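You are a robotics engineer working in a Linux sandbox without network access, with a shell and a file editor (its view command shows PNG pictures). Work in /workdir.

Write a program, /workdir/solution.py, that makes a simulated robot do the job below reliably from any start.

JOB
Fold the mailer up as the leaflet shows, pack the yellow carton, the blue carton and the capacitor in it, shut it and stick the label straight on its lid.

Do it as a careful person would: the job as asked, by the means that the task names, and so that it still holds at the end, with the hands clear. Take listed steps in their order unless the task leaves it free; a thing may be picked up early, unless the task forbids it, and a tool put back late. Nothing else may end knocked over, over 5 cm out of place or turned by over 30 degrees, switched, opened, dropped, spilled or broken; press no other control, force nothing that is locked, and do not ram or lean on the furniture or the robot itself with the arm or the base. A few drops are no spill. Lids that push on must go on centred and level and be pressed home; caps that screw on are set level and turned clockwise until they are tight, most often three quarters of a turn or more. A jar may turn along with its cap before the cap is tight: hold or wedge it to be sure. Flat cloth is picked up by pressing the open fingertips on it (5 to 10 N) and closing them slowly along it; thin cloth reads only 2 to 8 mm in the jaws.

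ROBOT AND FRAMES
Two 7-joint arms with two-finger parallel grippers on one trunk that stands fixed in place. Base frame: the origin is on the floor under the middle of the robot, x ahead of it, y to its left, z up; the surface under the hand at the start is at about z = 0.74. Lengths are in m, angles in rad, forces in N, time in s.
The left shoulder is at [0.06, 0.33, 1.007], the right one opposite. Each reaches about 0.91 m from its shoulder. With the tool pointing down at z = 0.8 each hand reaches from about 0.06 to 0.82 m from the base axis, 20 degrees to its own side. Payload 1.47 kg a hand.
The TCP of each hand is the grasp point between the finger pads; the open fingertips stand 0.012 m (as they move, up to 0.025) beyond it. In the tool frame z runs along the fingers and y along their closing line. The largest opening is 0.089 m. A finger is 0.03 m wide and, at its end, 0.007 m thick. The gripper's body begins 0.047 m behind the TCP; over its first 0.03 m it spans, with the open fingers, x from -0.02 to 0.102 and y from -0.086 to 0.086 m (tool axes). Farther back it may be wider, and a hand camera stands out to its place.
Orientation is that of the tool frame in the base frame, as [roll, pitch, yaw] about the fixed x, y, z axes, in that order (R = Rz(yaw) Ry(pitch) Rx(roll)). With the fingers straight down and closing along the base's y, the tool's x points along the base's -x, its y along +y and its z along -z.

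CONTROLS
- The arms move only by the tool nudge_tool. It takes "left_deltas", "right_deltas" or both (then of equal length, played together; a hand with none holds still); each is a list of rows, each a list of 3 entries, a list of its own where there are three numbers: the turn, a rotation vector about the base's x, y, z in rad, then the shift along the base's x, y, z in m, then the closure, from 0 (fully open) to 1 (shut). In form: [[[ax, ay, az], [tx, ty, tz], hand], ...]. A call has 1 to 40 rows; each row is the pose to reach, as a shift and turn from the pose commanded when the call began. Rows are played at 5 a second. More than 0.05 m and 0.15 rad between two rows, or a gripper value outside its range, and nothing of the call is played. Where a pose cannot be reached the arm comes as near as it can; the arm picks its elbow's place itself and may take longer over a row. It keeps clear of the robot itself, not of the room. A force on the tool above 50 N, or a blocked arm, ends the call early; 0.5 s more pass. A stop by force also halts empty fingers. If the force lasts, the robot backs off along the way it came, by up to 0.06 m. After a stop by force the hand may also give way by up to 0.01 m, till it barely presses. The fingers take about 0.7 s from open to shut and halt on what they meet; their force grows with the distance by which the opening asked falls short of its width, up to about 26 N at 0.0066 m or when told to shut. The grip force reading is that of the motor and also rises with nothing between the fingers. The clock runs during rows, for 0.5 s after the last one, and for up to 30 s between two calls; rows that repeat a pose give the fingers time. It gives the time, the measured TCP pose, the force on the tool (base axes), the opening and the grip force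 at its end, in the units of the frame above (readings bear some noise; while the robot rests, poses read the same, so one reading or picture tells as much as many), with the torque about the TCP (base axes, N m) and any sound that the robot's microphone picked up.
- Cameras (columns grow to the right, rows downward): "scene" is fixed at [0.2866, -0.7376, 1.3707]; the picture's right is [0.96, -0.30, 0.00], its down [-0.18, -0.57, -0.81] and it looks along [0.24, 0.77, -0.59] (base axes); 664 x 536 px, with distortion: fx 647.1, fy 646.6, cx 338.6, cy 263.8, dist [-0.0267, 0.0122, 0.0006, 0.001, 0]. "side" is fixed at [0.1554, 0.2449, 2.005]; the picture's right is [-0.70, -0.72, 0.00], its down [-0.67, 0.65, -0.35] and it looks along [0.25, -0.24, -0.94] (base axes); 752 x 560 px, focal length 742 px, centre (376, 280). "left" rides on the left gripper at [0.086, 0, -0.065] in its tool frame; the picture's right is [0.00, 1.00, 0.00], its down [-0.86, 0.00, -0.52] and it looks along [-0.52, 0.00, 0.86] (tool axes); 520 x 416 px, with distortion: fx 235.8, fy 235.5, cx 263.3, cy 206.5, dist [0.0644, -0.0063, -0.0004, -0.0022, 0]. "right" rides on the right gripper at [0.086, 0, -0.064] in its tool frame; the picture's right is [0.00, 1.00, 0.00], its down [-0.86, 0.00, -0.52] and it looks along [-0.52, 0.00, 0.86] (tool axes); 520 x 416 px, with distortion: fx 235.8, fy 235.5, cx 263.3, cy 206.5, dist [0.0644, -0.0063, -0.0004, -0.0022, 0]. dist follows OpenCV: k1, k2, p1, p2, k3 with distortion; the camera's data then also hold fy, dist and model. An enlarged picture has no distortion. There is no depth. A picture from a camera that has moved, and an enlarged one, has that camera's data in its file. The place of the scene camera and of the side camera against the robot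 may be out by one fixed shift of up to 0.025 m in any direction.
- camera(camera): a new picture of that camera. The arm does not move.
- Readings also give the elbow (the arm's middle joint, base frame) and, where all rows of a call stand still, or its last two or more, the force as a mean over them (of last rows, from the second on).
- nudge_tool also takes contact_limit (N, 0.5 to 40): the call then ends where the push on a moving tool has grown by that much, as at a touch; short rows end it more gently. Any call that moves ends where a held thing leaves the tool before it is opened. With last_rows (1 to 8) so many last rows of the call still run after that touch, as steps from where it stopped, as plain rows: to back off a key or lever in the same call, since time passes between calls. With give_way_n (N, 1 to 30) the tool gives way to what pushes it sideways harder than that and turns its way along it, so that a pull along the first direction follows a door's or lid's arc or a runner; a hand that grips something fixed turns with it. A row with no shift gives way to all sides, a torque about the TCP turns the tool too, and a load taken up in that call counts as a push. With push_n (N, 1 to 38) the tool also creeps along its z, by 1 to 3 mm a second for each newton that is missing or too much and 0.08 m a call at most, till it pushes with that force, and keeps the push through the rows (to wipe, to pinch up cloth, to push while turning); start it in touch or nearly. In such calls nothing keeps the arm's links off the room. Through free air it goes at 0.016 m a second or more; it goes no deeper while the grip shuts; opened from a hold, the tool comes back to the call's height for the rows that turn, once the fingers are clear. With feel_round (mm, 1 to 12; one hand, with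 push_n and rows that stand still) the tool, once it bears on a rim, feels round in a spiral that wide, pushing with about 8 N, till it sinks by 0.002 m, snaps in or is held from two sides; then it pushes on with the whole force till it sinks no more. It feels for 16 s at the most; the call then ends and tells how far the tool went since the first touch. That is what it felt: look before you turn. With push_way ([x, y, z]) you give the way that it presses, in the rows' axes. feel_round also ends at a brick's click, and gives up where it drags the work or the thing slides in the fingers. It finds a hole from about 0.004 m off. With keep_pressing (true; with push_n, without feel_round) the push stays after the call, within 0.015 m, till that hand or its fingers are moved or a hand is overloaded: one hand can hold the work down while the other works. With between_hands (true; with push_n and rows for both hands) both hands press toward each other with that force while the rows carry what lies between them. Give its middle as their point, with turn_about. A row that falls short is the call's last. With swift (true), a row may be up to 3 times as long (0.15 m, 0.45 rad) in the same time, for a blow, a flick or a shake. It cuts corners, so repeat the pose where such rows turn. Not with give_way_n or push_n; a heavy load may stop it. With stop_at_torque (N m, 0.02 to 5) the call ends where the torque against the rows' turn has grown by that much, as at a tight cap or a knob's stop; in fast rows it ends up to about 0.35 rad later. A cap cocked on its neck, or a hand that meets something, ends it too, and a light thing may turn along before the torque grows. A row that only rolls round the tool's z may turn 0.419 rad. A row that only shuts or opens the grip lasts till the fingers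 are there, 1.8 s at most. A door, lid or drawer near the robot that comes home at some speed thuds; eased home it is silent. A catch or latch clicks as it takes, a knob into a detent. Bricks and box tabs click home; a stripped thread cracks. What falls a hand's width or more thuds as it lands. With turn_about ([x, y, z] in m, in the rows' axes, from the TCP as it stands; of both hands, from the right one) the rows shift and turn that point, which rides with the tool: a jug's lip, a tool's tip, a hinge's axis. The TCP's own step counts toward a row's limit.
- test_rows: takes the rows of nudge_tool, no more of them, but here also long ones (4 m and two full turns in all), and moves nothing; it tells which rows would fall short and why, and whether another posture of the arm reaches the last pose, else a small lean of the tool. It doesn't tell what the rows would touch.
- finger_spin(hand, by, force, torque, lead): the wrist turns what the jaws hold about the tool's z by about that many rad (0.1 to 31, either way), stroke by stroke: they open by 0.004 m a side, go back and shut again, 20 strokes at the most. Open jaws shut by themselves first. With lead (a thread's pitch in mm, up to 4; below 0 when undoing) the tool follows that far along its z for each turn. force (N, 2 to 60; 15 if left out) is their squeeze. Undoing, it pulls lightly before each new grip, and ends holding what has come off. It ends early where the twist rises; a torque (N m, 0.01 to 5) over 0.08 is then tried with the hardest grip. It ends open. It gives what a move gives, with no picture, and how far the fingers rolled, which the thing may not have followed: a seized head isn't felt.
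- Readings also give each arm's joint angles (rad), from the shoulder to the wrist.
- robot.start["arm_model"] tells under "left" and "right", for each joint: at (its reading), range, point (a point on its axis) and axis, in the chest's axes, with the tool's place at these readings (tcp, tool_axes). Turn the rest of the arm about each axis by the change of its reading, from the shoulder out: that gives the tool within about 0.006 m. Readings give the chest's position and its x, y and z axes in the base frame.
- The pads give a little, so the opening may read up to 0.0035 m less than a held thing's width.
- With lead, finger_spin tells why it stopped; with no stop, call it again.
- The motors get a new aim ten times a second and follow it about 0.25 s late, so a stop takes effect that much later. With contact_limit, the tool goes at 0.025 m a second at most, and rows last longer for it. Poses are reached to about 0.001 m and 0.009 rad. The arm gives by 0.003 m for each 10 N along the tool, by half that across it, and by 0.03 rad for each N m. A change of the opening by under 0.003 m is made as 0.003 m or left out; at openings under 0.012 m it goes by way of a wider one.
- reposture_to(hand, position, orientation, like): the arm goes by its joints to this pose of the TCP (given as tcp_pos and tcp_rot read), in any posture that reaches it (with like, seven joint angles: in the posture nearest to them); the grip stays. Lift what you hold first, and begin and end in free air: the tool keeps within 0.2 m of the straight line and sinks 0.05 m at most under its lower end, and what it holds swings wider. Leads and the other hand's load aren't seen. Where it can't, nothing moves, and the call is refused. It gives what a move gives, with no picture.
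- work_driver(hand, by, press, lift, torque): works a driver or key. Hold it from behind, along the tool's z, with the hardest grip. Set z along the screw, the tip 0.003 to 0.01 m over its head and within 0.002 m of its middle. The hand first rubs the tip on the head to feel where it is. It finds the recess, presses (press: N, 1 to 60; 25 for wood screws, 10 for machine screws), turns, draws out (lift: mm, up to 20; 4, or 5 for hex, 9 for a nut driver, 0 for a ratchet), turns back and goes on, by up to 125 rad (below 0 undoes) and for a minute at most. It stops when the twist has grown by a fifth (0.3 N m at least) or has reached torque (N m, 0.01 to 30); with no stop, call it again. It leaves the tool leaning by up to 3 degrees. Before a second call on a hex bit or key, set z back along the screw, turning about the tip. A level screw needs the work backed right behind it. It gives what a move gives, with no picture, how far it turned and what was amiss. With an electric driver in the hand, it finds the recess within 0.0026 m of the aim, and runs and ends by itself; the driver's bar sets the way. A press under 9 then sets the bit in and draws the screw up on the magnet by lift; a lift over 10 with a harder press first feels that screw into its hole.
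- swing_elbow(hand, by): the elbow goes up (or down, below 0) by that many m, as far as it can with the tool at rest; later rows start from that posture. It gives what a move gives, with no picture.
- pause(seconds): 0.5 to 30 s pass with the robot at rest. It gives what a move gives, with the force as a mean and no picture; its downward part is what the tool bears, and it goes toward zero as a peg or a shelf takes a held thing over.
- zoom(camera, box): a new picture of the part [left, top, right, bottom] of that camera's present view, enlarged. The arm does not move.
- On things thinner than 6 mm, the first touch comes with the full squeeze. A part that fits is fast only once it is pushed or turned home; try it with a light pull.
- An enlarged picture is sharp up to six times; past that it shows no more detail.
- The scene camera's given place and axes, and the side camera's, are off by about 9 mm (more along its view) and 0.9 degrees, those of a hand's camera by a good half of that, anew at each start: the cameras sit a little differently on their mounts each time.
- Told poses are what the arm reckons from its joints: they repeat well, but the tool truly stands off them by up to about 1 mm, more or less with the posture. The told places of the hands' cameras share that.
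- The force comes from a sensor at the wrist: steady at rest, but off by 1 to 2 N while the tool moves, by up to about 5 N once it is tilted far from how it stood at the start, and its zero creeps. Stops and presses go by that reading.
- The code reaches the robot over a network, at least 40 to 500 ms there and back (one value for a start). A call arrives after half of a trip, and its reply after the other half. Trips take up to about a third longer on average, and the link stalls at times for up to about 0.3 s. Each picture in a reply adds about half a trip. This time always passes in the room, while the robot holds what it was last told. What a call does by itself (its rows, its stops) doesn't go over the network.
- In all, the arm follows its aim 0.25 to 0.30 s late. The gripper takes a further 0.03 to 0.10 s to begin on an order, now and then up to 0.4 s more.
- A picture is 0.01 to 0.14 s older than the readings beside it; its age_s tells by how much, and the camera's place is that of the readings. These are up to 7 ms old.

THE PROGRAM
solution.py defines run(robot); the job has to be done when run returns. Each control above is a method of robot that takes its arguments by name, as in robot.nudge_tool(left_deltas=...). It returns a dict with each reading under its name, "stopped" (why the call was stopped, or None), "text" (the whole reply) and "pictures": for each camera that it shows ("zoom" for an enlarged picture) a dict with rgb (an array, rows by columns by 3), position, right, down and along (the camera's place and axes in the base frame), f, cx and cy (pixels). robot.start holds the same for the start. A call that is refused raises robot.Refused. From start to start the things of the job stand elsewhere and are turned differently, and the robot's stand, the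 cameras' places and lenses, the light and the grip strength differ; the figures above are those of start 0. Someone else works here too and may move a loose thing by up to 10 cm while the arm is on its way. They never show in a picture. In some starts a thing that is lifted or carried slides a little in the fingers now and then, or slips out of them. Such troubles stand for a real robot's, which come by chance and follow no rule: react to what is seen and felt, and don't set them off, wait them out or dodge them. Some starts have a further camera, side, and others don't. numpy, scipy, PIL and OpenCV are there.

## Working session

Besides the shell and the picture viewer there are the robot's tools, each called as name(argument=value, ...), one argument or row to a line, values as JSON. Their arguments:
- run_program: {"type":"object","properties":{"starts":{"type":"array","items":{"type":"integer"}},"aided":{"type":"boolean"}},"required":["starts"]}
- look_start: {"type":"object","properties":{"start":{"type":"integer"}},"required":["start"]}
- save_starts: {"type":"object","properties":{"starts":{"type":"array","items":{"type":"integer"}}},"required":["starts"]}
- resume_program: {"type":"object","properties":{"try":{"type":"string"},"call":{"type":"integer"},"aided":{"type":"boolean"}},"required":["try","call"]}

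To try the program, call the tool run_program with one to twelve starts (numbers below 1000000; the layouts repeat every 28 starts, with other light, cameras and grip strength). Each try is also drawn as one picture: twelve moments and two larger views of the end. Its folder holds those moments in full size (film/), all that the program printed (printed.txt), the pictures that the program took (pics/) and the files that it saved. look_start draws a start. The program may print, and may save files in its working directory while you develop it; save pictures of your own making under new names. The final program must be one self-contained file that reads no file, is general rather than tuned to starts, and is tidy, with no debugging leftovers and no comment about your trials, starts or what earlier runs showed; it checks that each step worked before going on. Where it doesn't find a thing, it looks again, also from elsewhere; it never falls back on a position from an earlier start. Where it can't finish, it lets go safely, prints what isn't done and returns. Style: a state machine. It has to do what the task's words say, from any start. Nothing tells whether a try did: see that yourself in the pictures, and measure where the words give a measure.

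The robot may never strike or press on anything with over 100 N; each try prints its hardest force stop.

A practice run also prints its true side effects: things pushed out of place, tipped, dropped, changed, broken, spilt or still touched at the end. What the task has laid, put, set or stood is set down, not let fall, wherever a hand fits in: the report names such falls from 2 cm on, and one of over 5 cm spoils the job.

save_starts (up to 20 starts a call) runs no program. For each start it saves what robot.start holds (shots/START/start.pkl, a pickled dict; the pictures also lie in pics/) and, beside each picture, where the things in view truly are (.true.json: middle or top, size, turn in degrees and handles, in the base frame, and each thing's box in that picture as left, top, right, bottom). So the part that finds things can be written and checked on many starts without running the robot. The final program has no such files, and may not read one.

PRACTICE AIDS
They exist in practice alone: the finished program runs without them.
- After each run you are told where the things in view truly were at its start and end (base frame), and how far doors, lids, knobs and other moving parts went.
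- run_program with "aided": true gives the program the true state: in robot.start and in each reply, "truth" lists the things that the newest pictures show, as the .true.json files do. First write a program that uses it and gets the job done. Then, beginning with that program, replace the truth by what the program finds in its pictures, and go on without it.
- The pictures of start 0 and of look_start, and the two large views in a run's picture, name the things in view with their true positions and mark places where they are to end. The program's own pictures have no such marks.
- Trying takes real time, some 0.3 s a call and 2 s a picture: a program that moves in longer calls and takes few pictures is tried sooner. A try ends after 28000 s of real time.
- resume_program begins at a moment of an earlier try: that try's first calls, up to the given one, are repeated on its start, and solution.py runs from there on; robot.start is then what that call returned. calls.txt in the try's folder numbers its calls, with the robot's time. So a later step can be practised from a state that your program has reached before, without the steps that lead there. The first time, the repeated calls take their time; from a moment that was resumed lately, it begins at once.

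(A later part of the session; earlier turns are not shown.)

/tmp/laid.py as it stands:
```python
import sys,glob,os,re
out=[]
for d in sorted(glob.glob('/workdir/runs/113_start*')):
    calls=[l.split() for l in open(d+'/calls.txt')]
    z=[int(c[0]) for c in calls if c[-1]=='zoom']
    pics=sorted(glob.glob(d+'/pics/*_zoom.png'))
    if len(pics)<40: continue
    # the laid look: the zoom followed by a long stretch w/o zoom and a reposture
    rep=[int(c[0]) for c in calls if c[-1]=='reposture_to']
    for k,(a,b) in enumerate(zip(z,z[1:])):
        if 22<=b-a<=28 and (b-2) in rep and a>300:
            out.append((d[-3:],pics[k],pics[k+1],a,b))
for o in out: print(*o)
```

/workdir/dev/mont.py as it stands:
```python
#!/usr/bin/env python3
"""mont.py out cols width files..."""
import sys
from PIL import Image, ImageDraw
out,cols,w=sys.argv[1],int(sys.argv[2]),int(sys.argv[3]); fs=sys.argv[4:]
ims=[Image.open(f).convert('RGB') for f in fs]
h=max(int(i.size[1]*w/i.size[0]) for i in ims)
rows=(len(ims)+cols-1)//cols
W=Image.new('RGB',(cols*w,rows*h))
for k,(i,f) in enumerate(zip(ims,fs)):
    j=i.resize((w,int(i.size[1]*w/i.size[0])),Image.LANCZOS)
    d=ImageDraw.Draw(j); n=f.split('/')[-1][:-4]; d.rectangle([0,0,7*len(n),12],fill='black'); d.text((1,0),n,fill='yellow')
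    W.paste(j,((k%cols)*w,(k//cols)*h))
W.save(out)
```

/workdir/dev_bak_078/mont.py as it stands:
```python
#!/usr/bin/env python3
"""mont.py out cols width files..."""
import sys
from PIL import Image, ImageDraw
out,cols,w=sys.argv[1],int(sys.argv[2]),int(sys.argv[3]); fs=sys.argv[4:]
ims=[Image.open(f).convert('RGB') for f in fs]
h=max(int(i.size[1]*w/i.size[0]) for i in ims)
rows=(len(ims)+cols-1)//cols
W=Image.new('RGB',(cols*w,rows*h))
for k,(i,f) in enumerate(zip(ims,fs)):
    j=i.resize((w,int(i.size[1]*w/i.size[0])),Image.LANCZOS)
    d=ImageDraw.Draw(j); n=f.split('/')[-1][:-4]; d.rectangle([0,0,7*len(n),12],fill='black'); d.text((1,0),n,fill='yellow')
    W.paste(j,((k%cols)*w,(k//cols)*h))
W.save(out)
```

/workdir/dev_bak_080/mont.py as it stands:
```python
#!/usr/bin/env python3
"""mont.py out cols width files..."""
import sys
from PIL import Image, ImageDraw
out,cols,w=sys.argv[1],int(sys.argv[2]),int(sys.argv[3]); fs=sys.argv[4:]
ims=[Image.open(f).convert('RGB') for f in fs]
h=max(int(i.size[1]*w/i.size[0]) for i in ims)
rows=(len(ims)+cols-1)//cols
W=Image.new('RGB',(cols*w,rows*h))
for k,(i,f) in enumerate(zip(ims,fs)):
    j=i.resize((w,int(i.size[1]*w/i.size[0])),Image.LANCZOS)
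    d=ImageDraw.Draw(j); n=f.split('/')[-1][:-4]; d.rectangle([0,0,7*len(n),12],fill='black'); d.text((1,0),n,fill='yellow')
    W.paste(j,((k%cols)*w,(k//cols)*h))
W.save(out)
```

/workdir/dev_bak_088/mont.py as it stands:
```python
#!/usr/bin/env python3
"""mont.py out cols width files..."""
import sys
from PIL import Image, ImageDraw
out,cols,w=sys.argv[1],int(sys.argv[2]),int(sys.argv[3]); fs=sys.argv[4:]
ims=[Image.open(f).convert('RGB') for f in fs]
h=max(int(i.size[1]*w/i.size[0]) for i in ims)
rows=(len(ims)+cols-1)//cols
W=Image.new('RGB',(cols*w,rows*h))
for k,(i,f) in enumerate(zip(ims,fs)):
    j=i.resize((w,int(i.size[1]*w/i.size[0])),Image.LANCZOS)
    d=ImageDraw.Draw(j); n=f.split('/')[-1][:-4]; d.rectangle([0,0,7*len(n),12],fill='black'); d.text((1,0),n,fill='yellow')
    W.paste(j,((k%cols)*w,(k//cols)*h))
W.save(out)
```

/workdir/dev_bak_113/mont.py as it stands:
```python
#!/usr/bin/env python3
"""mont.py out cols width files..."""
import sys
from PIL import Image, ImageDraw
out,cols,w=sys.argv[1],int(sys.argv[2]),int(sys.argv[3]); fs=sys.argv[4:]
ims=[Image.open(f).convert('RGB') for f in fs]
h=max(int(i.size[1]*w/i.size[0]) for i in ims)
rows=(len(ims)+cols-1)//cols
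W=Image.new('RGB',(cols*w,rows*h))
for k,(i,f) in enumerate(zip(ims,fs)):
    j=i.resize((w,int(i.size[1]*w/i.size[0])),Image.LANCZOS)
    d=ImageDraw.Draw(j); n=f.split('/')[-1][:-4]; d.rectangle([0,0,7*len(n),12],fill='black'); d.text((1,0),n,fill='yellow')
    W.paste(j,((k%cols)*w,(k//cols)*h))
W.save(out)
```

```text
truly, at the end (base frame, m): mailer middle [0.523, 0.224, 0.741], turned -85.0 degrees; yellow carton middle [0.51, 0.266, 0.752], turned 5.0 degrees; mailer inside top [0.527, 0.224, 0.743], turned -85.0 degrees; blue carton middle [0.52, 0.173, 0.751], turned 5.0 degrees; capacitor middle [0.515, 0.219, 0.752], turned 5.0 degrees; label middle [0.515, 0.201, 0.799], turned -88.0 degrees; mailer left wall top middle [0.516, 0.306, 0.8], turned to 92.0 degrees (shut 90.0, open 0.0); mailer right wall top middle [0.531, 0.142, 0.8], turned to 92.8 degrees (shut 90.0, open 0.0); mailer left front ear middle [0.486, 0.304, 0.77], turned to 89.4 degrees (shut 90.0, open 0.0); mailer right front ear middle [0.502, 0.139, 0.77], turned to 89.4 degrees (shut 90.0, open 0.0); mailer left outer wall middle [0.515, 0.31, 0.771], turned to 89.5 degrees (shut 90.0, open 0.0); mailer right outer wall middle [0.531, 0.138, 0.771], turned to 89.5 degrees (shut 90.0, open 0.0); mailer left lid wing middle [0.518, 0.297, 0.777], turned to 94.7 degrees (shut 90.0, open 0.0); mailer right lid wing middle [0.531, 0.151, 0.777], turned to 93.2 degrees (shut 90.0, open 0.0); mailer left inner wall middle [0.516, 0.303, 0.772], turned to 87.3 degrees (shut 90.0, open 0.0); mailer right inner wall middle [0.531, 0.145, 0.771], turned to 86.5 degrees (shut 90.0, open 0.0)
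truly, parts that move: mailer right front ear turns from 90 (shut) to 0 (open) degrees: -0 at the start, -6.7 to 150.4 on the way, 89.4 at the end; mailer right inner wall turns from 90 (shut) to 0 (open) degrees: -0 at the start, -0 to 108.7 on the way, 86.5 at the end; mailer right wall top turns from 90 (shut) to 0 (open) degrees: -0 at the start, -0.9 to 99.3 on the way, 92.8 at the end; mailer right lid wing turns from 90 (shut) to 0 (open) degrees: 0 at the start, 0 to 159.6 on the way, 93.2 at the end; mailer right outer wall turns from 90 (shut) to 0 (open) degrees: -0 at the start, -0 to 90.4 on the way, 89.5 at the end; mailer tuck flap turns from 90 (shut) to 0 (open) degrees: -0 at the start, -3 to 131.2 on the way, 88.1 at the end; mailer lid turns from 90 (shut) to 0 (open) degrees: -0 at the start, -4.5 to 91.5 on the way, 91.5 at the end; mailer front wall turns from 90 (shut) to 0 (open) degrees: 0 at the start, 0 to 139.7 on the way, 89.3 at the end
crease: left hand out of reach, approached as far as the arm can: row 1 (row 1: joint 6, 7 at its end (1 is at the shoulder); short by 0.005 m and 0.087 rad)
shut: the lid does not stay shut
The mailer is folded, packed, shut and labelled.

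start 208: the program ran to its end; ended at 1070 s after 470 calls; force stops 0; side effects: none; picture: runs/114_start208/film.png
truly, at the start (base frame, m): mailer middle [0.529, 0.02, 0.741], turned -135.0 degrees; yellow carton middle [0.654, 0.363, 0.749], turned 77.0 degrees; mailer inside top [0.532, 0.017, 0.743], turned -135.0 degrees; blue carton middle [0.495, 0.373, 0.748], turned 137.0 degrees; capacitor middle [0.399, 0.206, 0.749], turned 136.0 degrees; label middle [0.384, -0.256, 0.816], turned -81.0 degrees; label feeder middle [0.432, -0.249, 0.777], turned -81.0 degrees; mailer right back ear middle [0.511, -0.111, 0.741], turned to 0.0 degrees (shut 90.0, open 0.0); mailer right wall top middle [0.424, -0.085, 0.741], turned to -0.0 degrees (shut 90.0, open 0.0); mailer right outer wall middle [0.448, -0.062, 0.741], turned to -0.0 degrees (shut 90.0, open 0.0); mailer right inner wall middle [0.402, -0.108, 0.741], turned to -0.0 degrees (shut 90.0, open 0.0); mailer left front ear middle [0.546, 0.15, 0.741], turned to -0.0 degrees (shut 90.0, open 0.0); mailer right lid wing middle [0.575, -0.162, 0.741], turned to 0.0 degrees (shut 90.0, open 0.0); mailer back wall middle [0.587, -0.037, 0.741], turned to -0.0 degrees (shut 90.0, open 0.0); mailer right front ear middle [0.399, 0.001, 0.741], turned to -0.0 degrees (shut 90.0, open 0.0); mailer front wall middle [0.472, 0.077, 0.741], turned to 0.0 degrees (shut 90.0, open 0.0)
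truly, at the end (base frame, m): mailer middle [0.551, 0.159, 0.741], turned -81.0 degrees; yellow carton middle [0.539, 0.202, 0.752], turned 9.0 degrees; mailer inside top [0.555, 0.16, 0.743], turned -81.0 degrees; blue carton middle [0.552, 0.111, 0.751], turned 99.0 degrees; capacitor middle [0.545, 0.157, 0.752], turned 8.0 degrees; label middle [0.554, 0.138, 0.8], turned -80.0 degrees; mailer right wall top middle [0.565, 0.077, 0.8], turned to 92.6 degrees (shut 90.0, open 0.0); mailer left wall top middle [0.538, 0.241, 0.801], turned to 90.1 degrees (shut 90.0, open 0.0); label feeder middle [0.432, -0.249, 0.777], turned -81.0 degrees; mailer left front ear middle [0.509, 0.236, 0.77], turned to 89.4 degrees (shut 90.0, open 0.0); mailer right front ear middle [0.536, 0.073, 0.77], turned to 89.4 degrees (shut 90.0, open 0.0); mailer right outer wall middle [0.565, 0.074, 0.771], turned to 89.5 degrees (shut 90.0, open 0.0); mailer right lid wing middle [0.564, 0.087, 0.777], turned to 92.4 degrees (shut 90.0, open 0.0); mailer right inner wall middle [0.564, 0.081, 0.772], turned to 86.7 degrees (shut 90.0, open 0.0); mailer left outer wall middle [0.538, 0.244, 0.771], turned to 89.5 degrees (shut 90.0, open 0.0); mailer left lid wing middle [0.541, 0.231, 0.777], turned to 93.8 degrees (shut 90.0, open 0.0)
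truly, parts that move: mailer right back ear turns from 90 (shut) to 0 (open) degrees: 0 at the start, -25.8 to 148.2 on the way, 89.5 at the end; mailer right wall top turns from 90 (shut) to 0 (open) degrees: -0 at the start, -0.9 to 99.5 on the way, 92.6 at the end; mailer right outer wall turns from 90 (shut) to 0 (open) degrees: -0 at the start, -0 to 90.4 on the way, 89.5 at the end; mailer right inner wall turns from 90 (shut) to 0 (open) degrees: -0 at the start, -0 to 108.8 on the way, 86.7 at the end; mailer left front ear turns from 90 (shut) to 0 (open) degrees: -0 at the start, -5.6 to 150 on the way, 89.4 at the end; mailer right lid wing turns from 90 (shut) to 0 (open) degrees: 0 at the start, 0 to 158.4 on the way, 92.4 at the end; mailer back wall turns from 90 (shut) to 0 (open) degrees: -0 at the start, -0 to 147.3 on the way, 91.2 at the end; mailer right front ear turns from 90 (shut) to 0 (open) degrees: -0 at the start, -5.6 to 150.7 on the way, 89.4 at the end
The mailer is folded, packed, shut and labelled.

start 209: the program ran to its end; ended at 973 s after 428 calls; force stops 0; side effects: none; picture: runs/114_start209/film.png
truly, at the start (base frame, m): mailer middle [0.497, 0.145, 0.741], turned -76.0 degrees; yellow carton middle [0.607, 0.401, 0.749], turned 176.0 degrees; mailer inside top [0.501, 0.146, 0.743], turned -76.0 degrees; blue carton middle [0.417, 0.441, 0.748], turned -98.0 degrees; capacitor middle [0.38, 0.275, 0.749], turned -134.0 degrees; label middle [0.577, -0.13, 0.816], turned -114.0 degrees; mailer right front ear middle [0.446, 0.024, 0.741], turned to -0.0 degrees (shut 90.0, open 0.0); mailer right outer wall middle [0.526, 0.034, 0.741], turned to -0.0 degrees (shut 90.0, open 0.0);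 mailer right wall top middle [0.534, 0.002, 0.741], turned to -0.0 degrees (shut 90.0, open 0.0); mailer front wall middle [0.419, 0.126, 0.741], turned to 0.0 degrees (shut 90.0, open 0.0); mailer right inner wall middle [0.542, -0.029, 0.741], turned to -0.0 degrees (shut 90.0, open 0.0); mailer right back ear middle [0.6, 0.063, 0.741], turned to 0.0 degrees (shut 90.0, open 0.0); mailer back wall middle [0.576, 0.165, 0.741], turned to -0.0 degrees (shut 90.0, open 0.0); mailer left front ear middle [0.394, 0.227, 0.741], turned to -0.0 degrees (shut 90.0, open 0.0); mailer left inner wall middle [0.453, 0.32, 0.741], turned to -0.0 degrees (shut 90.0, open 0.0); label feeder middle [0.621, -0.15, 0.777], turned -114.0 degrees
truly, at the end (base frame, m): mailer middle [0.496, 0.071, 0.741], turned -85.0 degrees; yellow carton middle [0.49, 0.118, 0.752], turned 4.0 degrees; mailer inside top [0.5, 0.071, 0.743], turned -85.0 degrees; blue carton middle [0.498, 0.023, 0.751], turned -175.0 degrees; capacitor middle [0.495, 0.071, 0.752], turned -175.0 degrees; label middle [0.496, 0.051, 0.8], turned -85.0 degrees; mailer left wall top middle [0.489, 0.154, 0.8], turned to 92.6 degrees (shut 90.0, open 0.0); mailer right wall top middle [0.503, -0.011, 0.8], turned to 92.7 degrees (shut 90.0, open 0.0); mailer left front ear middle [0.459, 0.151, 0.77], turned to 89.4 degrees (shut 90.0, open 0.0); mailer right front ear middle [0.474, -0.014, 0.77], turned to 89.4 degrees (shut 90.0, open 0.0); mailer left outer wall middle [0.488, 0.157, 0.771], turned to 89.5 degrees (shut 90.0, open 0.0); mailer left lid wing middle [0.491, 0.143, 0.777], turned to 95.3 degrees (shut 90.0, open 0.0); mailer left inner wall middle [0.489, 0.15, 0.772], turned to 86.7 degrees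 (shut 90.0, open 0.0); mailer right outer wall middle [0.503, -0.015, 0.771], turned to 89.5 degrees (shut 90.0, open 0.0); mailer right lid wing middle [0.503, -0.001, 0.777], turned to 94.6 degrees (shut 90.0, open 0.0); mailer right inner wall middle [0.502, -0.007, 0.772], turned to 86.6 degrees (shut 90.0, open 0.0)
truly, parts that move: mailer right front ear turns from 90 (shut) to 0 (open) degrees: -0 at the start, -6.9 to 148.4 on the way, 89.4 at the end; mailer right outer wall turns from 90 (shut) to 0 (open) degrees: -0 at the start, -0 to 90.3 on the way, 89.5 at the end; mailer right wall top turns from 90 (shut) to 0 (open) degrees: -0 at the start, -0.9 to 99 on the way, 92.7 at the end; mailer front wall turns from 90 (shut) to 0 (open) degrees: 0 at the start, -0.1 to 139.8 on the way, 89.3 at the end; mailer right inner wall turns from 90 (shut) to 0 (open) degrees: -0 at the start, -0 to 109.1 on the way, 86.6 at the end; mailer right back ear turns from 90 (shut) to 0 (open) degrees: 0 at the start, -23.6 to 147.8 on the way, 89.5 at the end; mailer back wall turns from 90 (shut) to 0 (open) degrees: -0 at the start, -0 to 146.4 on the way, 91.2 at the end; mailer left front ear turns from 90 (shut) to 0 (open) degrees: -0 at the start, -6.9 to 149.3 on the way, 89.4 at the end
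The mailer is folded, packed, shut and labelled.

start 210: the program ran to its end; ended at 1006 s after 439 calls; force stops 0; side effects: none; picture: runs/114_start210/film.png
truly, at the start (base frame, m): mailer middle [0.535, 0.114, 0.741], turned -73.0 degrees; yellow carton middle [0.65, 0.439, 0.749], turned -115.0 degrees; mailer inside top [0.538, 0.115, 0.743], turned -73.0 degrees; blue carton middle [0.549, 0.424, 0.748], turned 122.0 degrees; capacitor middle [0.759, 0.404, 0.749], turned -47.0 degrees; label middle [0.583, -0.226, 0.816], turned -95.0 degrees; mailer right front ear middle [0.489, -0.009, 0.741], turned to -0.0 degrees (shut 90.0, open 0.0); mailer right wall top middle [0.578, -0.028, 0.741], turned to -0.0 degrees (shut 90.0, open 0.0); mailer right outer wall middle [0.568, 0.004, 0.741], turned to -0.0 degrees (shut 90.0, open 0.0); mailer right inner wall middle [0.587, -0.058, 0.741], turned to -0.0 degrees (shut 90.0, open 0.0); mailer front wall middle [0.457, 0.091, 0.741], turned to 0.0 degrees (shut 90.0, open 0.0); mailer right back ear middle [0.641, 0.037, 0.741], turned to 0.0 degrees (shut 90.0, open 0.0); mailer left front ear middle [0.428, 0.192, 0.741], turned to -0.0 degrees (shut 90.0, open 0.0); label feeder middle [0.632, -0.23, 0.777], turned -95.0 degrees; mailer left inner wall middle [0.482, 0.287, 0.741], turned to -0.0 degrees (shut 90.0, open 0.0); mailer left wall top middle [0.491, 0.256, 0.741], turned to -0.0 degrees (shut 90.0, open 0.0)
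truly, at the end (base frame, m): mailer middle [0.53, 0.198, 0.741], turned -75.0 degrees; yellow carton middle [0.514, 0.246, 0.752], turned -166.0 degrees; mailer inside top [0.534, 0.199, 0.743], turned -75.0 degrees; blue carton middle [0.539, 0.152, 0.751], turned 105.0 degrees; capacitor middle [0.526, 0.2, 0.752], turned 15.0 degrees; label middle [0.537, 0.178, 0.8], turned -75.0 degrees; mailer left wall top middle [0.509, 0.278, 0.8], turned to 91.3 degrees (shut 90.0, open 0.0); mailer right wall top middle [0.551, 0.118, 0.8], turned to 93.0 degrees (shut 90.0, open 0.0); mailer left front ear middle [0.48, 0.27, 0.77], turned to 89.4 degrees (shut 90.0, open 0.0); mailer left outer wall middle [0.508, 0.281, 0.771], turned to 89.5 degrees (shut 90.0, open 0.0); mailer left lid wing middle [0.512, 0.269, 0.777], turned to 94.4 degrees (shut 90.0, open 0.0); mailer left inner wall middle [0.51, 0.274, 0.772], turned to 88.0 degrees (shut 90.0, open 0.0); mailer right front ear middle [0.523, 0.11, 0.77], turned to 89.4 degrees (shut 90.0, open 0.0); mailer right outer wall middle [0.552, 0.115, 0.771], turned to 89.5 degrees (shut 90.0, open 0.0); mailer left back ear middle [0.536, 0.285, 0.769], turned to 89.5 degrees (shut 90.0, open 0.0); mailer right lid wing middle [0.55, 0.128, 0.777], turned to 93.9 degrees (shut 90.0, open 0.0)
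truly, parts that move: mailer right front ear turns from 90 (shut) to 0 (open) degrees: -0 at the start, -6.4 to 151.7 on the way, 89.4 at the end; mailer right wall top turns from 90 (shut) to 0 (open) degrees: -0 at the start, -0.9 to 99.4 on the way, 93 at the end; mailer right outer wall turns from 90 (shut) to 0 (open) degrees: -0 at the start, -0 to 90.4 on the way, 89.5 at the end; mailer right inner wall turns from 90 (shut) to 0 (open) degrees: -0 at the start, -0 to 109.8 on the way, 86.3 at the end; mailer front wall turns from 90 (shut) to 0 (open) degrees: 0 at the start, 0 to 139.2 on the way, 89.3 at the end; mailer right back ear turns from 90 (shut) to 0 (open) degrees: 0 at the start, -23.6 to 146.3 on the way, 89.5 at the end; mailer left front ear turns from 90 (shut) to 0 (open) degrees: -0 at the start, -6.4 to 148.3 on the way, 89.4 at the end; mailer left inner wall turns from 90 (shut) to 0 (open) degrees: -0 at the start, -0 to 108.7 on the way, 88 at the end
The mailer is folded, packed, shut and labelled.

start 211: the program ran to its end; ended at 1145 s after 467 calls; force stops 0; side effects: none; picture: runs/114_start211/film.png
truly, at the start (base frame, m): mailer middle [0.686, -0.009, 0.741], turned 112.0 degrees; yellow carton middle [0.707, 0.251, 0.749], turned -150.0 degrees; mailer inside top [0.682, -0.011, 0.743], turned 112.0 degrees; blue carton middle [0.617, 0.355, 0.748], turned 32.0 degrees; capacitor middle [0.473, 0.133, 0.749], turned 57.0 degrees; label middle [0.593, -0.321, 0.816], turned -124.0 degrees; mailer tuck flap middle [0.467, -0.098, 0.741], turned to -0.0 degrees (shut 90.0, open 0.0); mailer lid middle [0.537, -0.069, 0.741], turned to -0.0 degrees (shut 90.0, open 0.0); mailer left lid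 wing middle [0.573, -0.158, 0.741], turned to 0.0 degrees (shut 90.0, open 0.0); mailer right lid wing middle [0.501, 0.02, 0.741], turned to 0.0 degrees (shut 90.0, open 0.0); mailer back wall middle [0.61, -0.04, 0.741], turned to -0.0 degrees (shut 90.0, open 0.0); mailer left back ear middle [0.651, -0.136, 0.741], turned to 0.0 degrees (shut 90.0, open 0.0); mailer right back ear middle [0.573, 0.058, 0.741], turned to 0.0 degrees (shut 90.0, open 0.0); label feeder middle [0.634, -0.349, 0.777], turned -124.0 degrees; mailer left outer wall middle [0.729, -0.116, 0.741], turned to -0.0 degrees (shut 90.0, open 0.0); mailer left wall top middle [0.741, -0.147, 0.741], turned to -0.0 degrees (shut 90.0, open 0.0)
truly, at the end (base frame, m): mailer middle [0.487, -0.005, 0.741], turned -94.0 degrees; yellow carton middle [0.49, 0.041, 0.752], turned 176.0 degrees; mailer inside top [0.491, -0.005, 0.743], turned -94.0 degrees; blue carton middle [0.482, -0.05, 0.751], turned -93.0 degrees; capacitor middle [0.486, -0.003, 0.752], turned -4.0 degrees; label middle [0.479, -0.023, 0.8], turned -89.0 degrees; mailer right wall top middle [0.482, -0.087, 0.8], turned to 92.7 degrees (shut 90.0, open 0.0); mailer left wall top middle [0.492, 0.078, 0.8], turned to 91.2 degrees (shut 90.0, open 0.0); mailer right front ear middle [0.453, -0.085, 0.77], turned to 89.4 degrees (shut 90.0, open 0.0); mailer right outer wall middle [0.482, -0.09, 0.771], turned to 89.5 degrees (shut 90.0, open 0.0); mailer left front ear middle [0.463, 0.08, 0.77], turned to 89.4 degrees (shut 90.0, open 0.0); mailer right lid wing middle [0.484, -0.077, 0.777], turned to 94.5 degrees (shut 90.0, open 0.0); mailer right inner wall middle [0.482, -0.083, 0.772], turned to 86.6 degrees (shut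 90.0, open 0.0); mailer left outer wall middle [0.493, 0.081, 0.771], turned to 89.5 degrees (shut 90.0, open 0.0); mailer left lid wing middle [0.493, 0.068, 0.777], turned to 95.6 degrees (shut 90.0, open 0.0); mailer left inner wall middle [0.492, 0.074, 0.772], turned to 88.1 degrees (shut 90.0, open 0.0)
truly, parts that move: mailer tuck flap turns from 90 (shut) to 0 (open) degrees: -0 at the start, -0.2 to 131.2 on the way, 88.1 at the end; mailer lid turns from 90 (shut) to 0 (open) degrees: -0 at the start, -6.7 to 91.5 on the way, 91.5 at the end; mailer left lid wing turns from 90 (shut) to 0 (open) degrees: 0 at the start, 0 to 163 on the way, 95.6 at the end; mailer right lid wing turns from 90 (shut) to 0 (open) degrees: 0 at the start, 0 to 161.3 on the way, 94.5 at the end; mailer back wall turns from 90 (shut) to 0 (open) degrees: -0 at the start, -0 to 145.7 on the way, 91.2 at the end; mailer left back ear turns from 90 (shut) to 0 (open) degrees: 0 at the start, -21.5 to 150.4 on the way, 89.5 at the end; mailer right back ear turns from 90 (shut) to 0 (open) degrees: 0 at the start, -21.5 to 144.9 on the way, 89.5 at the end; mailer left outer wall turns from 90 (shut) to 0 (open) degrees: -0 at the start, -0 to 90.4 on the way, 89.5 at the end
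The mailer is folded, packed, shut and labelled.

start 212: the program ran to its end; ended at 1056 s after 440 calls; force stops 0; side effects: none; picture: runs/114_start212/film.png
truly, at the start (base frame, m): mailer middle [0.545, 0.016, 0.741], turned -108.0 degrees; yellow carton middle [0.524, 0.242, 0.749], turned 57.0 degrees; mailer inside top [0.548, 0.015, 0.743], turned -108.0 degrees; blue carton middle [0.737, 0.246, 0.748], turned 81.0 degrees; capacitor middle [0.764, 0.168, 0.749], turned 143.0 degrees; label middle [0.66, -0.338, 0.816], turned -75.0 degrees; mailer right wall top middle [0.498, -0.125, 0.741], turned to -0.0 degrees (shut 90.0, open 0.0); mailer right front ear middle [0.436, -0.059, 0.741], turned to -0.0 degrees (shut 90.0, open 0.0); mailer right inner wall middle [0.488, -0.155, 0.741], turned to -0.0 degrees (shut 90.0, open 0.0); mailer right outer wall middle [0.509, -0.094, 0.741], turned to -0.0 degrees (shut 90.0, open 0.0); mailer right back ear middle [0.587, -0.109, 0.741], turned to 0.0 degrees (shut 90.0, open 0.0); mailer front wall middle [0.468, 0.041, 0.741], turned to 0.0 degrees (shut 90.0, open 0.0); mailer back wall middle [0.622, -0.009, 0.741], turned to -0.0 degrees (shut 90.0, open 0.0); mailer right lid wing middle [0.667, -0.125, 0.741], turned to 0.0 degrees (shut 90.0, open 0.0); mailer left front ear middle [0.502, 0.141, 0.741], turned to -0.0 degrees (shut 90.0, open 0.0); mailer lid middle [0.697, -0.034, 0.741], turned to -0.0 degrees (shut 90.0, open 0.0)
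truly, at the end (base frame, m): mailer middle [0.523, -0.006, 0.741], turned -92.0 degrees; yellow carton middle [0.52, 0.042, 0.752], turned -1.0 degrees; mailer inside top [0.527, -0.006, 0.743], turned -92.0 degrees; blue carton middle [0.518, -0.051, 0.751], turned -1.0 degrees; capacitor middle [0.521, -0.005, 0.752], turned 178.0 degrees; label middle [0.522, -0.024, 0.8], turned -92.0 degrees; mailer left wall top middle [0.526, 0.076, 0.801], turned to 87.8 degrees (shut 90.0, open 0.0); mailer right wall top middle [0.52, -0.089, 0.801], turned to 90.0 degrees (shut 90.0, open 0.0); mailer left front ear middle [0.497, 0.077, 0.77], turned to 89.4 degrees (shut 90.0, open 0.0); mailer left outer wall middle [0.526, 0.08, 0.771], turned to 89.5 degrees (shut 90.0, open 0.0); mailer right front ear middle [0.491, -0.088, 0.77], turned to 89.4 degrees (shut 90.0, open 0.0); mailer left lid wing middle [0.527, 0.066, 0.777], turned to 95.7 degrees (shut 90.0, open 0.0); mailer left inner wall middle [0.526, 0.073, 0.772], turned to 91.4 degrees (shut 90.0, open 0.0); mailer right outer wall middle [0.52, -0.092, 0.771], turned to 89.5 degrees (shut 90.0, open 0.0); mailer right lid wing middle [0.522, -0.079, 0.777], turned to 95.7 degrees (shut 90.0, open 0.0); mailer right inner wall middle [0.52, -0.085, 0.772], turned to 89.3 degrees (shut 90.0, open 0.0)
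truly, parts that move: mailer right wall top turns from 90 (shut) to 0 (open) degrees: -0 at the start, -0.9 to 98.3 on the way, 90 at the end; mailer right front ear turns from 90 (shut) to 0 (open) degrees: -0 at the start, -6 to 144 on the way, 89.4 at the end; mailer right inner wall turns from 90 (shut) to 0 (open) degrees: -0 at the start, -0 to 109.6 on the way, 89.3 at the end; mailer right outer wall turns from 90 (shut) to 0 (open) degrees: -0 at the start, -0 to 90.4 on the way, 89.5 at the end; mailer right back ear turns from 90 (shut) to 0 (open) degrees: 0 at the start, -22.9 to 149.3 on the way, 89.5 at the end; mailer front wall turns from 90 (shut) to 0 (open) degrees: 0 at the start, 0 to 139 on the way, 89.3 at the end; mailer back wall turns from 90 (shut) to 0 (open) degrees: -0 at the start, -0 to 146.2 on the way, 91.2 at the end; mailer right lid wing turns from 90 (shut) to 0 (open) degrees: 0 at the start, 0 to 163.2 on the way, 95.7 at the end
The mailer is folded, packed, shut and labelled.

start 213: the program ran to its end; ended at 1163 s after 473 calls; force stops 0; side effects: none; picture: runs/114_start213/film.png
truly, at the start (base frame, m): mailer middle [0.448, 0.028, 0.741], turned -117.0 degrees; yellow carton middle [0.437, 0.261, 0.749], turned 85.0 degrees; mailer inside top [0.452, 0.026, 0.743], turned -117.0 degrees; blue carton middle [0.625, 0.215, 0.748], turned 42.0 degrees; capacitor middle [0.433, 0.343, 0.749], turned 103.0 degrees; label middle [0.537, -0.279, 0.816], turned -77.0 degrees; mailer right back ear middle [0.471, -0.101, 0.741], turned to 0.0 degrees (shut 90.0, open 0.0); mailer right lid wing middle [0.547, -0.131, 0.741], turned to 0.0 degrees (shut 90.0, open 0.0); mailer back wall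 middle [0.521, -0.009, 0.741], turned to -0.0 degrees (shut 90.0, open 0.0); mailer left inner wall middle [0.531, 0.189, 0.741], turned to -0.0 degrees (shut 90.0, open 0.0); mailer right outer wall middle [0.395, -0.074, 0.741], turned to -0.0 degrees (shut 90.0, open 0.0); mailer left front ear middle [0.426, 0.158, 0.741], turned to -0.0 degrees (shut 90.0, open 0.0); mailer lid middle [0.591, -0.045, 0.741], turned to -0.0 degrees (shut 90.0, open 0.0); mailer right wall top middle [0.38, -0.104, 0.741], turned to -0.0 degrees (shut 90.0, open 0.0); mailer left wall top middle [0.516, 0.16, 0.741], turned to -0.0 degrees (shut 90.0, open 0.0); mailer right inner wall middle [0.366, -0.132, 0.741], turned to -0.0 degrees (shut 90.0, open 0.0)
truly, at the end (base frame, m): mailer middle [0.509, 0.141, 0.741], turned -80.0 degrees; yellow carton middle [0.498, 0.187, 0.752], turned 11.0 degrees; mailer inside top [0.513, 0.142, 0.743], turned -80.0 degrees; blue carton middle [0.513, 0.095, 0.751], turned -80.0 degrees; capacitor middle [0.506, 0.142, 0.752], turned 10.0 degrees; label middle [0.513, 0.121, 0.8], turned -80.0 degrees; mailer right wall top middle [0.524, 0.06, 0.8], turned to 92.9 degrees (shut 90.0, open 0.0); mailer left wall top middle [0.494, 0.222, 0.801], turned to 89.7 degrees (shut 90.0, open 0.0); mailer right front ear middle [0.495, 0.054, 0.77], turned to 89.4 degrees (shut 90.0, open 0.0); mailer right outer wall middle [0.524, 0.056, 0.771], turned to 89.5 degrees (shut 90.0, open 0.0); mailer left front ear middle [0.465, 0.217, 0.77], turned to 89.4 degrees (shut 90.0, open 0.0); mailer right lid wing middle [0.523, 0.07, 0.777], turned to 95.9 degrees (shut 90.0, open 0.0); mailer right inner wall middle [0.523, 0.063, 0.771], turned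 to 86.4 degrees (shut 90.0, open 0.0); mailer left outer wall middle [0.493, 0.226, 0.771], turned to 89.5 degrees (shut 90.0, open 0.0); mailer left lid wing middle [0.497, 0.212, 0.777], turned to 95.4 degrees (shut 90.0, open 0.0); mailer left inner wall middle [0.495, 0.219, 0.772], turned to 89.6 degrees (shut 90.0, open 0.0)
truly, parts that move: mailer right back ear turns from 90 (shut) to 0 (open) degrees: 0 at the start, -25.1 to 148.8 on the way, 89.5 at the end; mailer right lid wing turns from 90 (shut) to 0 (open) degrees: 0 at the start, 0 to 163.5 on the way, 95.9 at the end; mailer back wall turns from 90 (shut) to 0 (open) degrees: -0 at the start, -0 to 147 on the way, 91.2 at the end; mailer left inner wall turns from 90 (shut) to 0 (open) degrees: -0 at the start, -0 to 109.6 on the way, 89.6 at the end; mailer right outer wall turns from 90 (shut) to 0 (open) degrees: -0 at the start, -0 to 90.4 on the way, 89.5 at the end; mailer left front ear turns from 90 (shut) to 0 (open) degrees: -0 at the start, -6.7 to 151.2 on the way, 89.4 at the end; mailer lid turns from 90 (shut) to 0 (open) degrees: -0 at the start, -5.7 to 91.5 on the way, 91.5 at the end; mailer right wall top turns from 90 (shut) to 0 (open) degrees: -0 at the start, -0.9 to 99.5 on the way, 92.9 at the end
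The mailer is folded, packed, shut and labelled.
```

```bash
cd /workdir
sed -i 's/113_start/114_start/; s/22<=b-a<=28/20<=b-a<=28/' /tmp/laid.py; python3 /tmp/laid.py | while read s p q a b; do echo -n "$s ${p: -12:3} ${q: -12:3} @$a: "; awk -v a=$a -v b=$b '$1>=a && $1<=b {if (t) printf "%s%.1f ", substr($4,1,1)=="n"?"":substr($4,1,1), $2-t; t=$2}' runs/114_start$s/calls.txt; echo; done
L=$(python3 /tmp/laid.py | grep -E "^(207|211|206)" | awk '{print $2, $3}'); python3 dev/mont.py v/a114.png 4 440 $L $(ls runs/114_start206/pics/*zoom.png | tail -10 | head -6)
```

```text
204 500 524 @448: 1.2 t0.1 5.8 2.2 1.4 1.7 1.0 1.4 2.2 1.6 2.2 2.1 2.0 2.2 1.0 1.2 1.6 2.4 1.0 2.8 r5.1 2.9 z0.1 
205 508 532 @454: 1.3 t0.0 6.0 2.2 1.4 1.6 1.0 1.6 2.2 1.6 2.2 2.0 1.9 2.2 1.0 1.2 1.6 2.4 1.0 2.8 r3.7 3.0 z0.1 
206 481 505 @428: 1.5 t0.2 5.8 2.4 1.5 1.8 1.2 1.5 2.4 1.7 2.4 2.1 2.2 2.4 1.1 1.4 1.7 2.6 1.1 3.0 r2.7 3.0 z0.2 
207 510 535 @458: 2.0 r2.0 t0.1 3.6 2.0 1.4 4.2 2.6 1.2 1.2 1.2 1.6 1.8 2.2 2.1 2.8 1.6 1.2 1.0 2.0 1.0 1.0 r5.3 2.2 z0.0 
207 562 586 @509: 1.2 t0.1 5.8 2.1 1.4 1.6 1.0 1.6 2.2 1.6 2.2 2.0 1.9 2.2 1.0 1.2 1.6 2.4 1.0 2.8 r2.6 3.0 z0.1 
208 486 510 @434: 1.3 t0.1 6.2 2.3 1.4 1.7 1.0 1.6 2.5 1.6 2.2 2.1 2.0 2.3 1.1 1.2 1.6 2.5 1.0 2.8 r2.7 3.3 z0.1 
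209 443 467 @392: 1.2 t0.1 6.0 2.2 1.4 1.6 1.0 1.6 2.3 1.6 2.2 2.0 2.0 2.2 1.0 1.2 1.6 2.4 0.9 2.8 r2.7 4.0 z0.1 
210 456 480 @403: 1.3 t0.1 5.8 2.2 1.4 1.6 1.0 1.7 2.2 1.6 2.2 2.0 2.0 2.2 1.0 1.2 1.6 2.5 1.0 2.8 r2.8 3.8 z0.1 
211 484 507 @431: 1.5 t0.2 6.2 2.4 1.8 1.7 1.2 1.7 2.4 1.7 2.4 2.2 2.1 2.4 1.1 1.4 1.8 2.5 1.2 3.0 r2.5 3.7 z0.2 
212 457 481 @404: 1.5 t0.2 5.9 2.4 1.5 1.8 1.2 1.7 2.3 1.8 2.3 2.2 2.1 2.4 1.1 1.4 1.7 2.6 1.1 2.9 r2.6 3.4 z0.2 
213 492 516 @437: 1.6 t0.2 6.4 2.5 1.6 1.8 1.3 1.8 2.4 1.9 2.4 2.2 2.2 2.5 1.2 1.4 1.8 2.6 1.3 3.0 r5.5 3.5 z0.3 
225 449 475 @398: 1.3 t0.1 5.9 2.2 1.4 1.7 1.0 1.6 2.2 1.6 2.2 2.1 2.0 2.2 1.0 1.2 1.7 2.6 1.0 2.8 r5.1 1.1 r3.7 3.1 z0.0 
228 449 473 @396: 1.5 t0.3 6.0 2.4 1.6 1.8 1.2 1.8 2.4 1.8 2.4 2.2 2.2 2.4 1.2 1.4 1.8 2.6 1.2 3.0 r2.6 3.3 z0.3 
```

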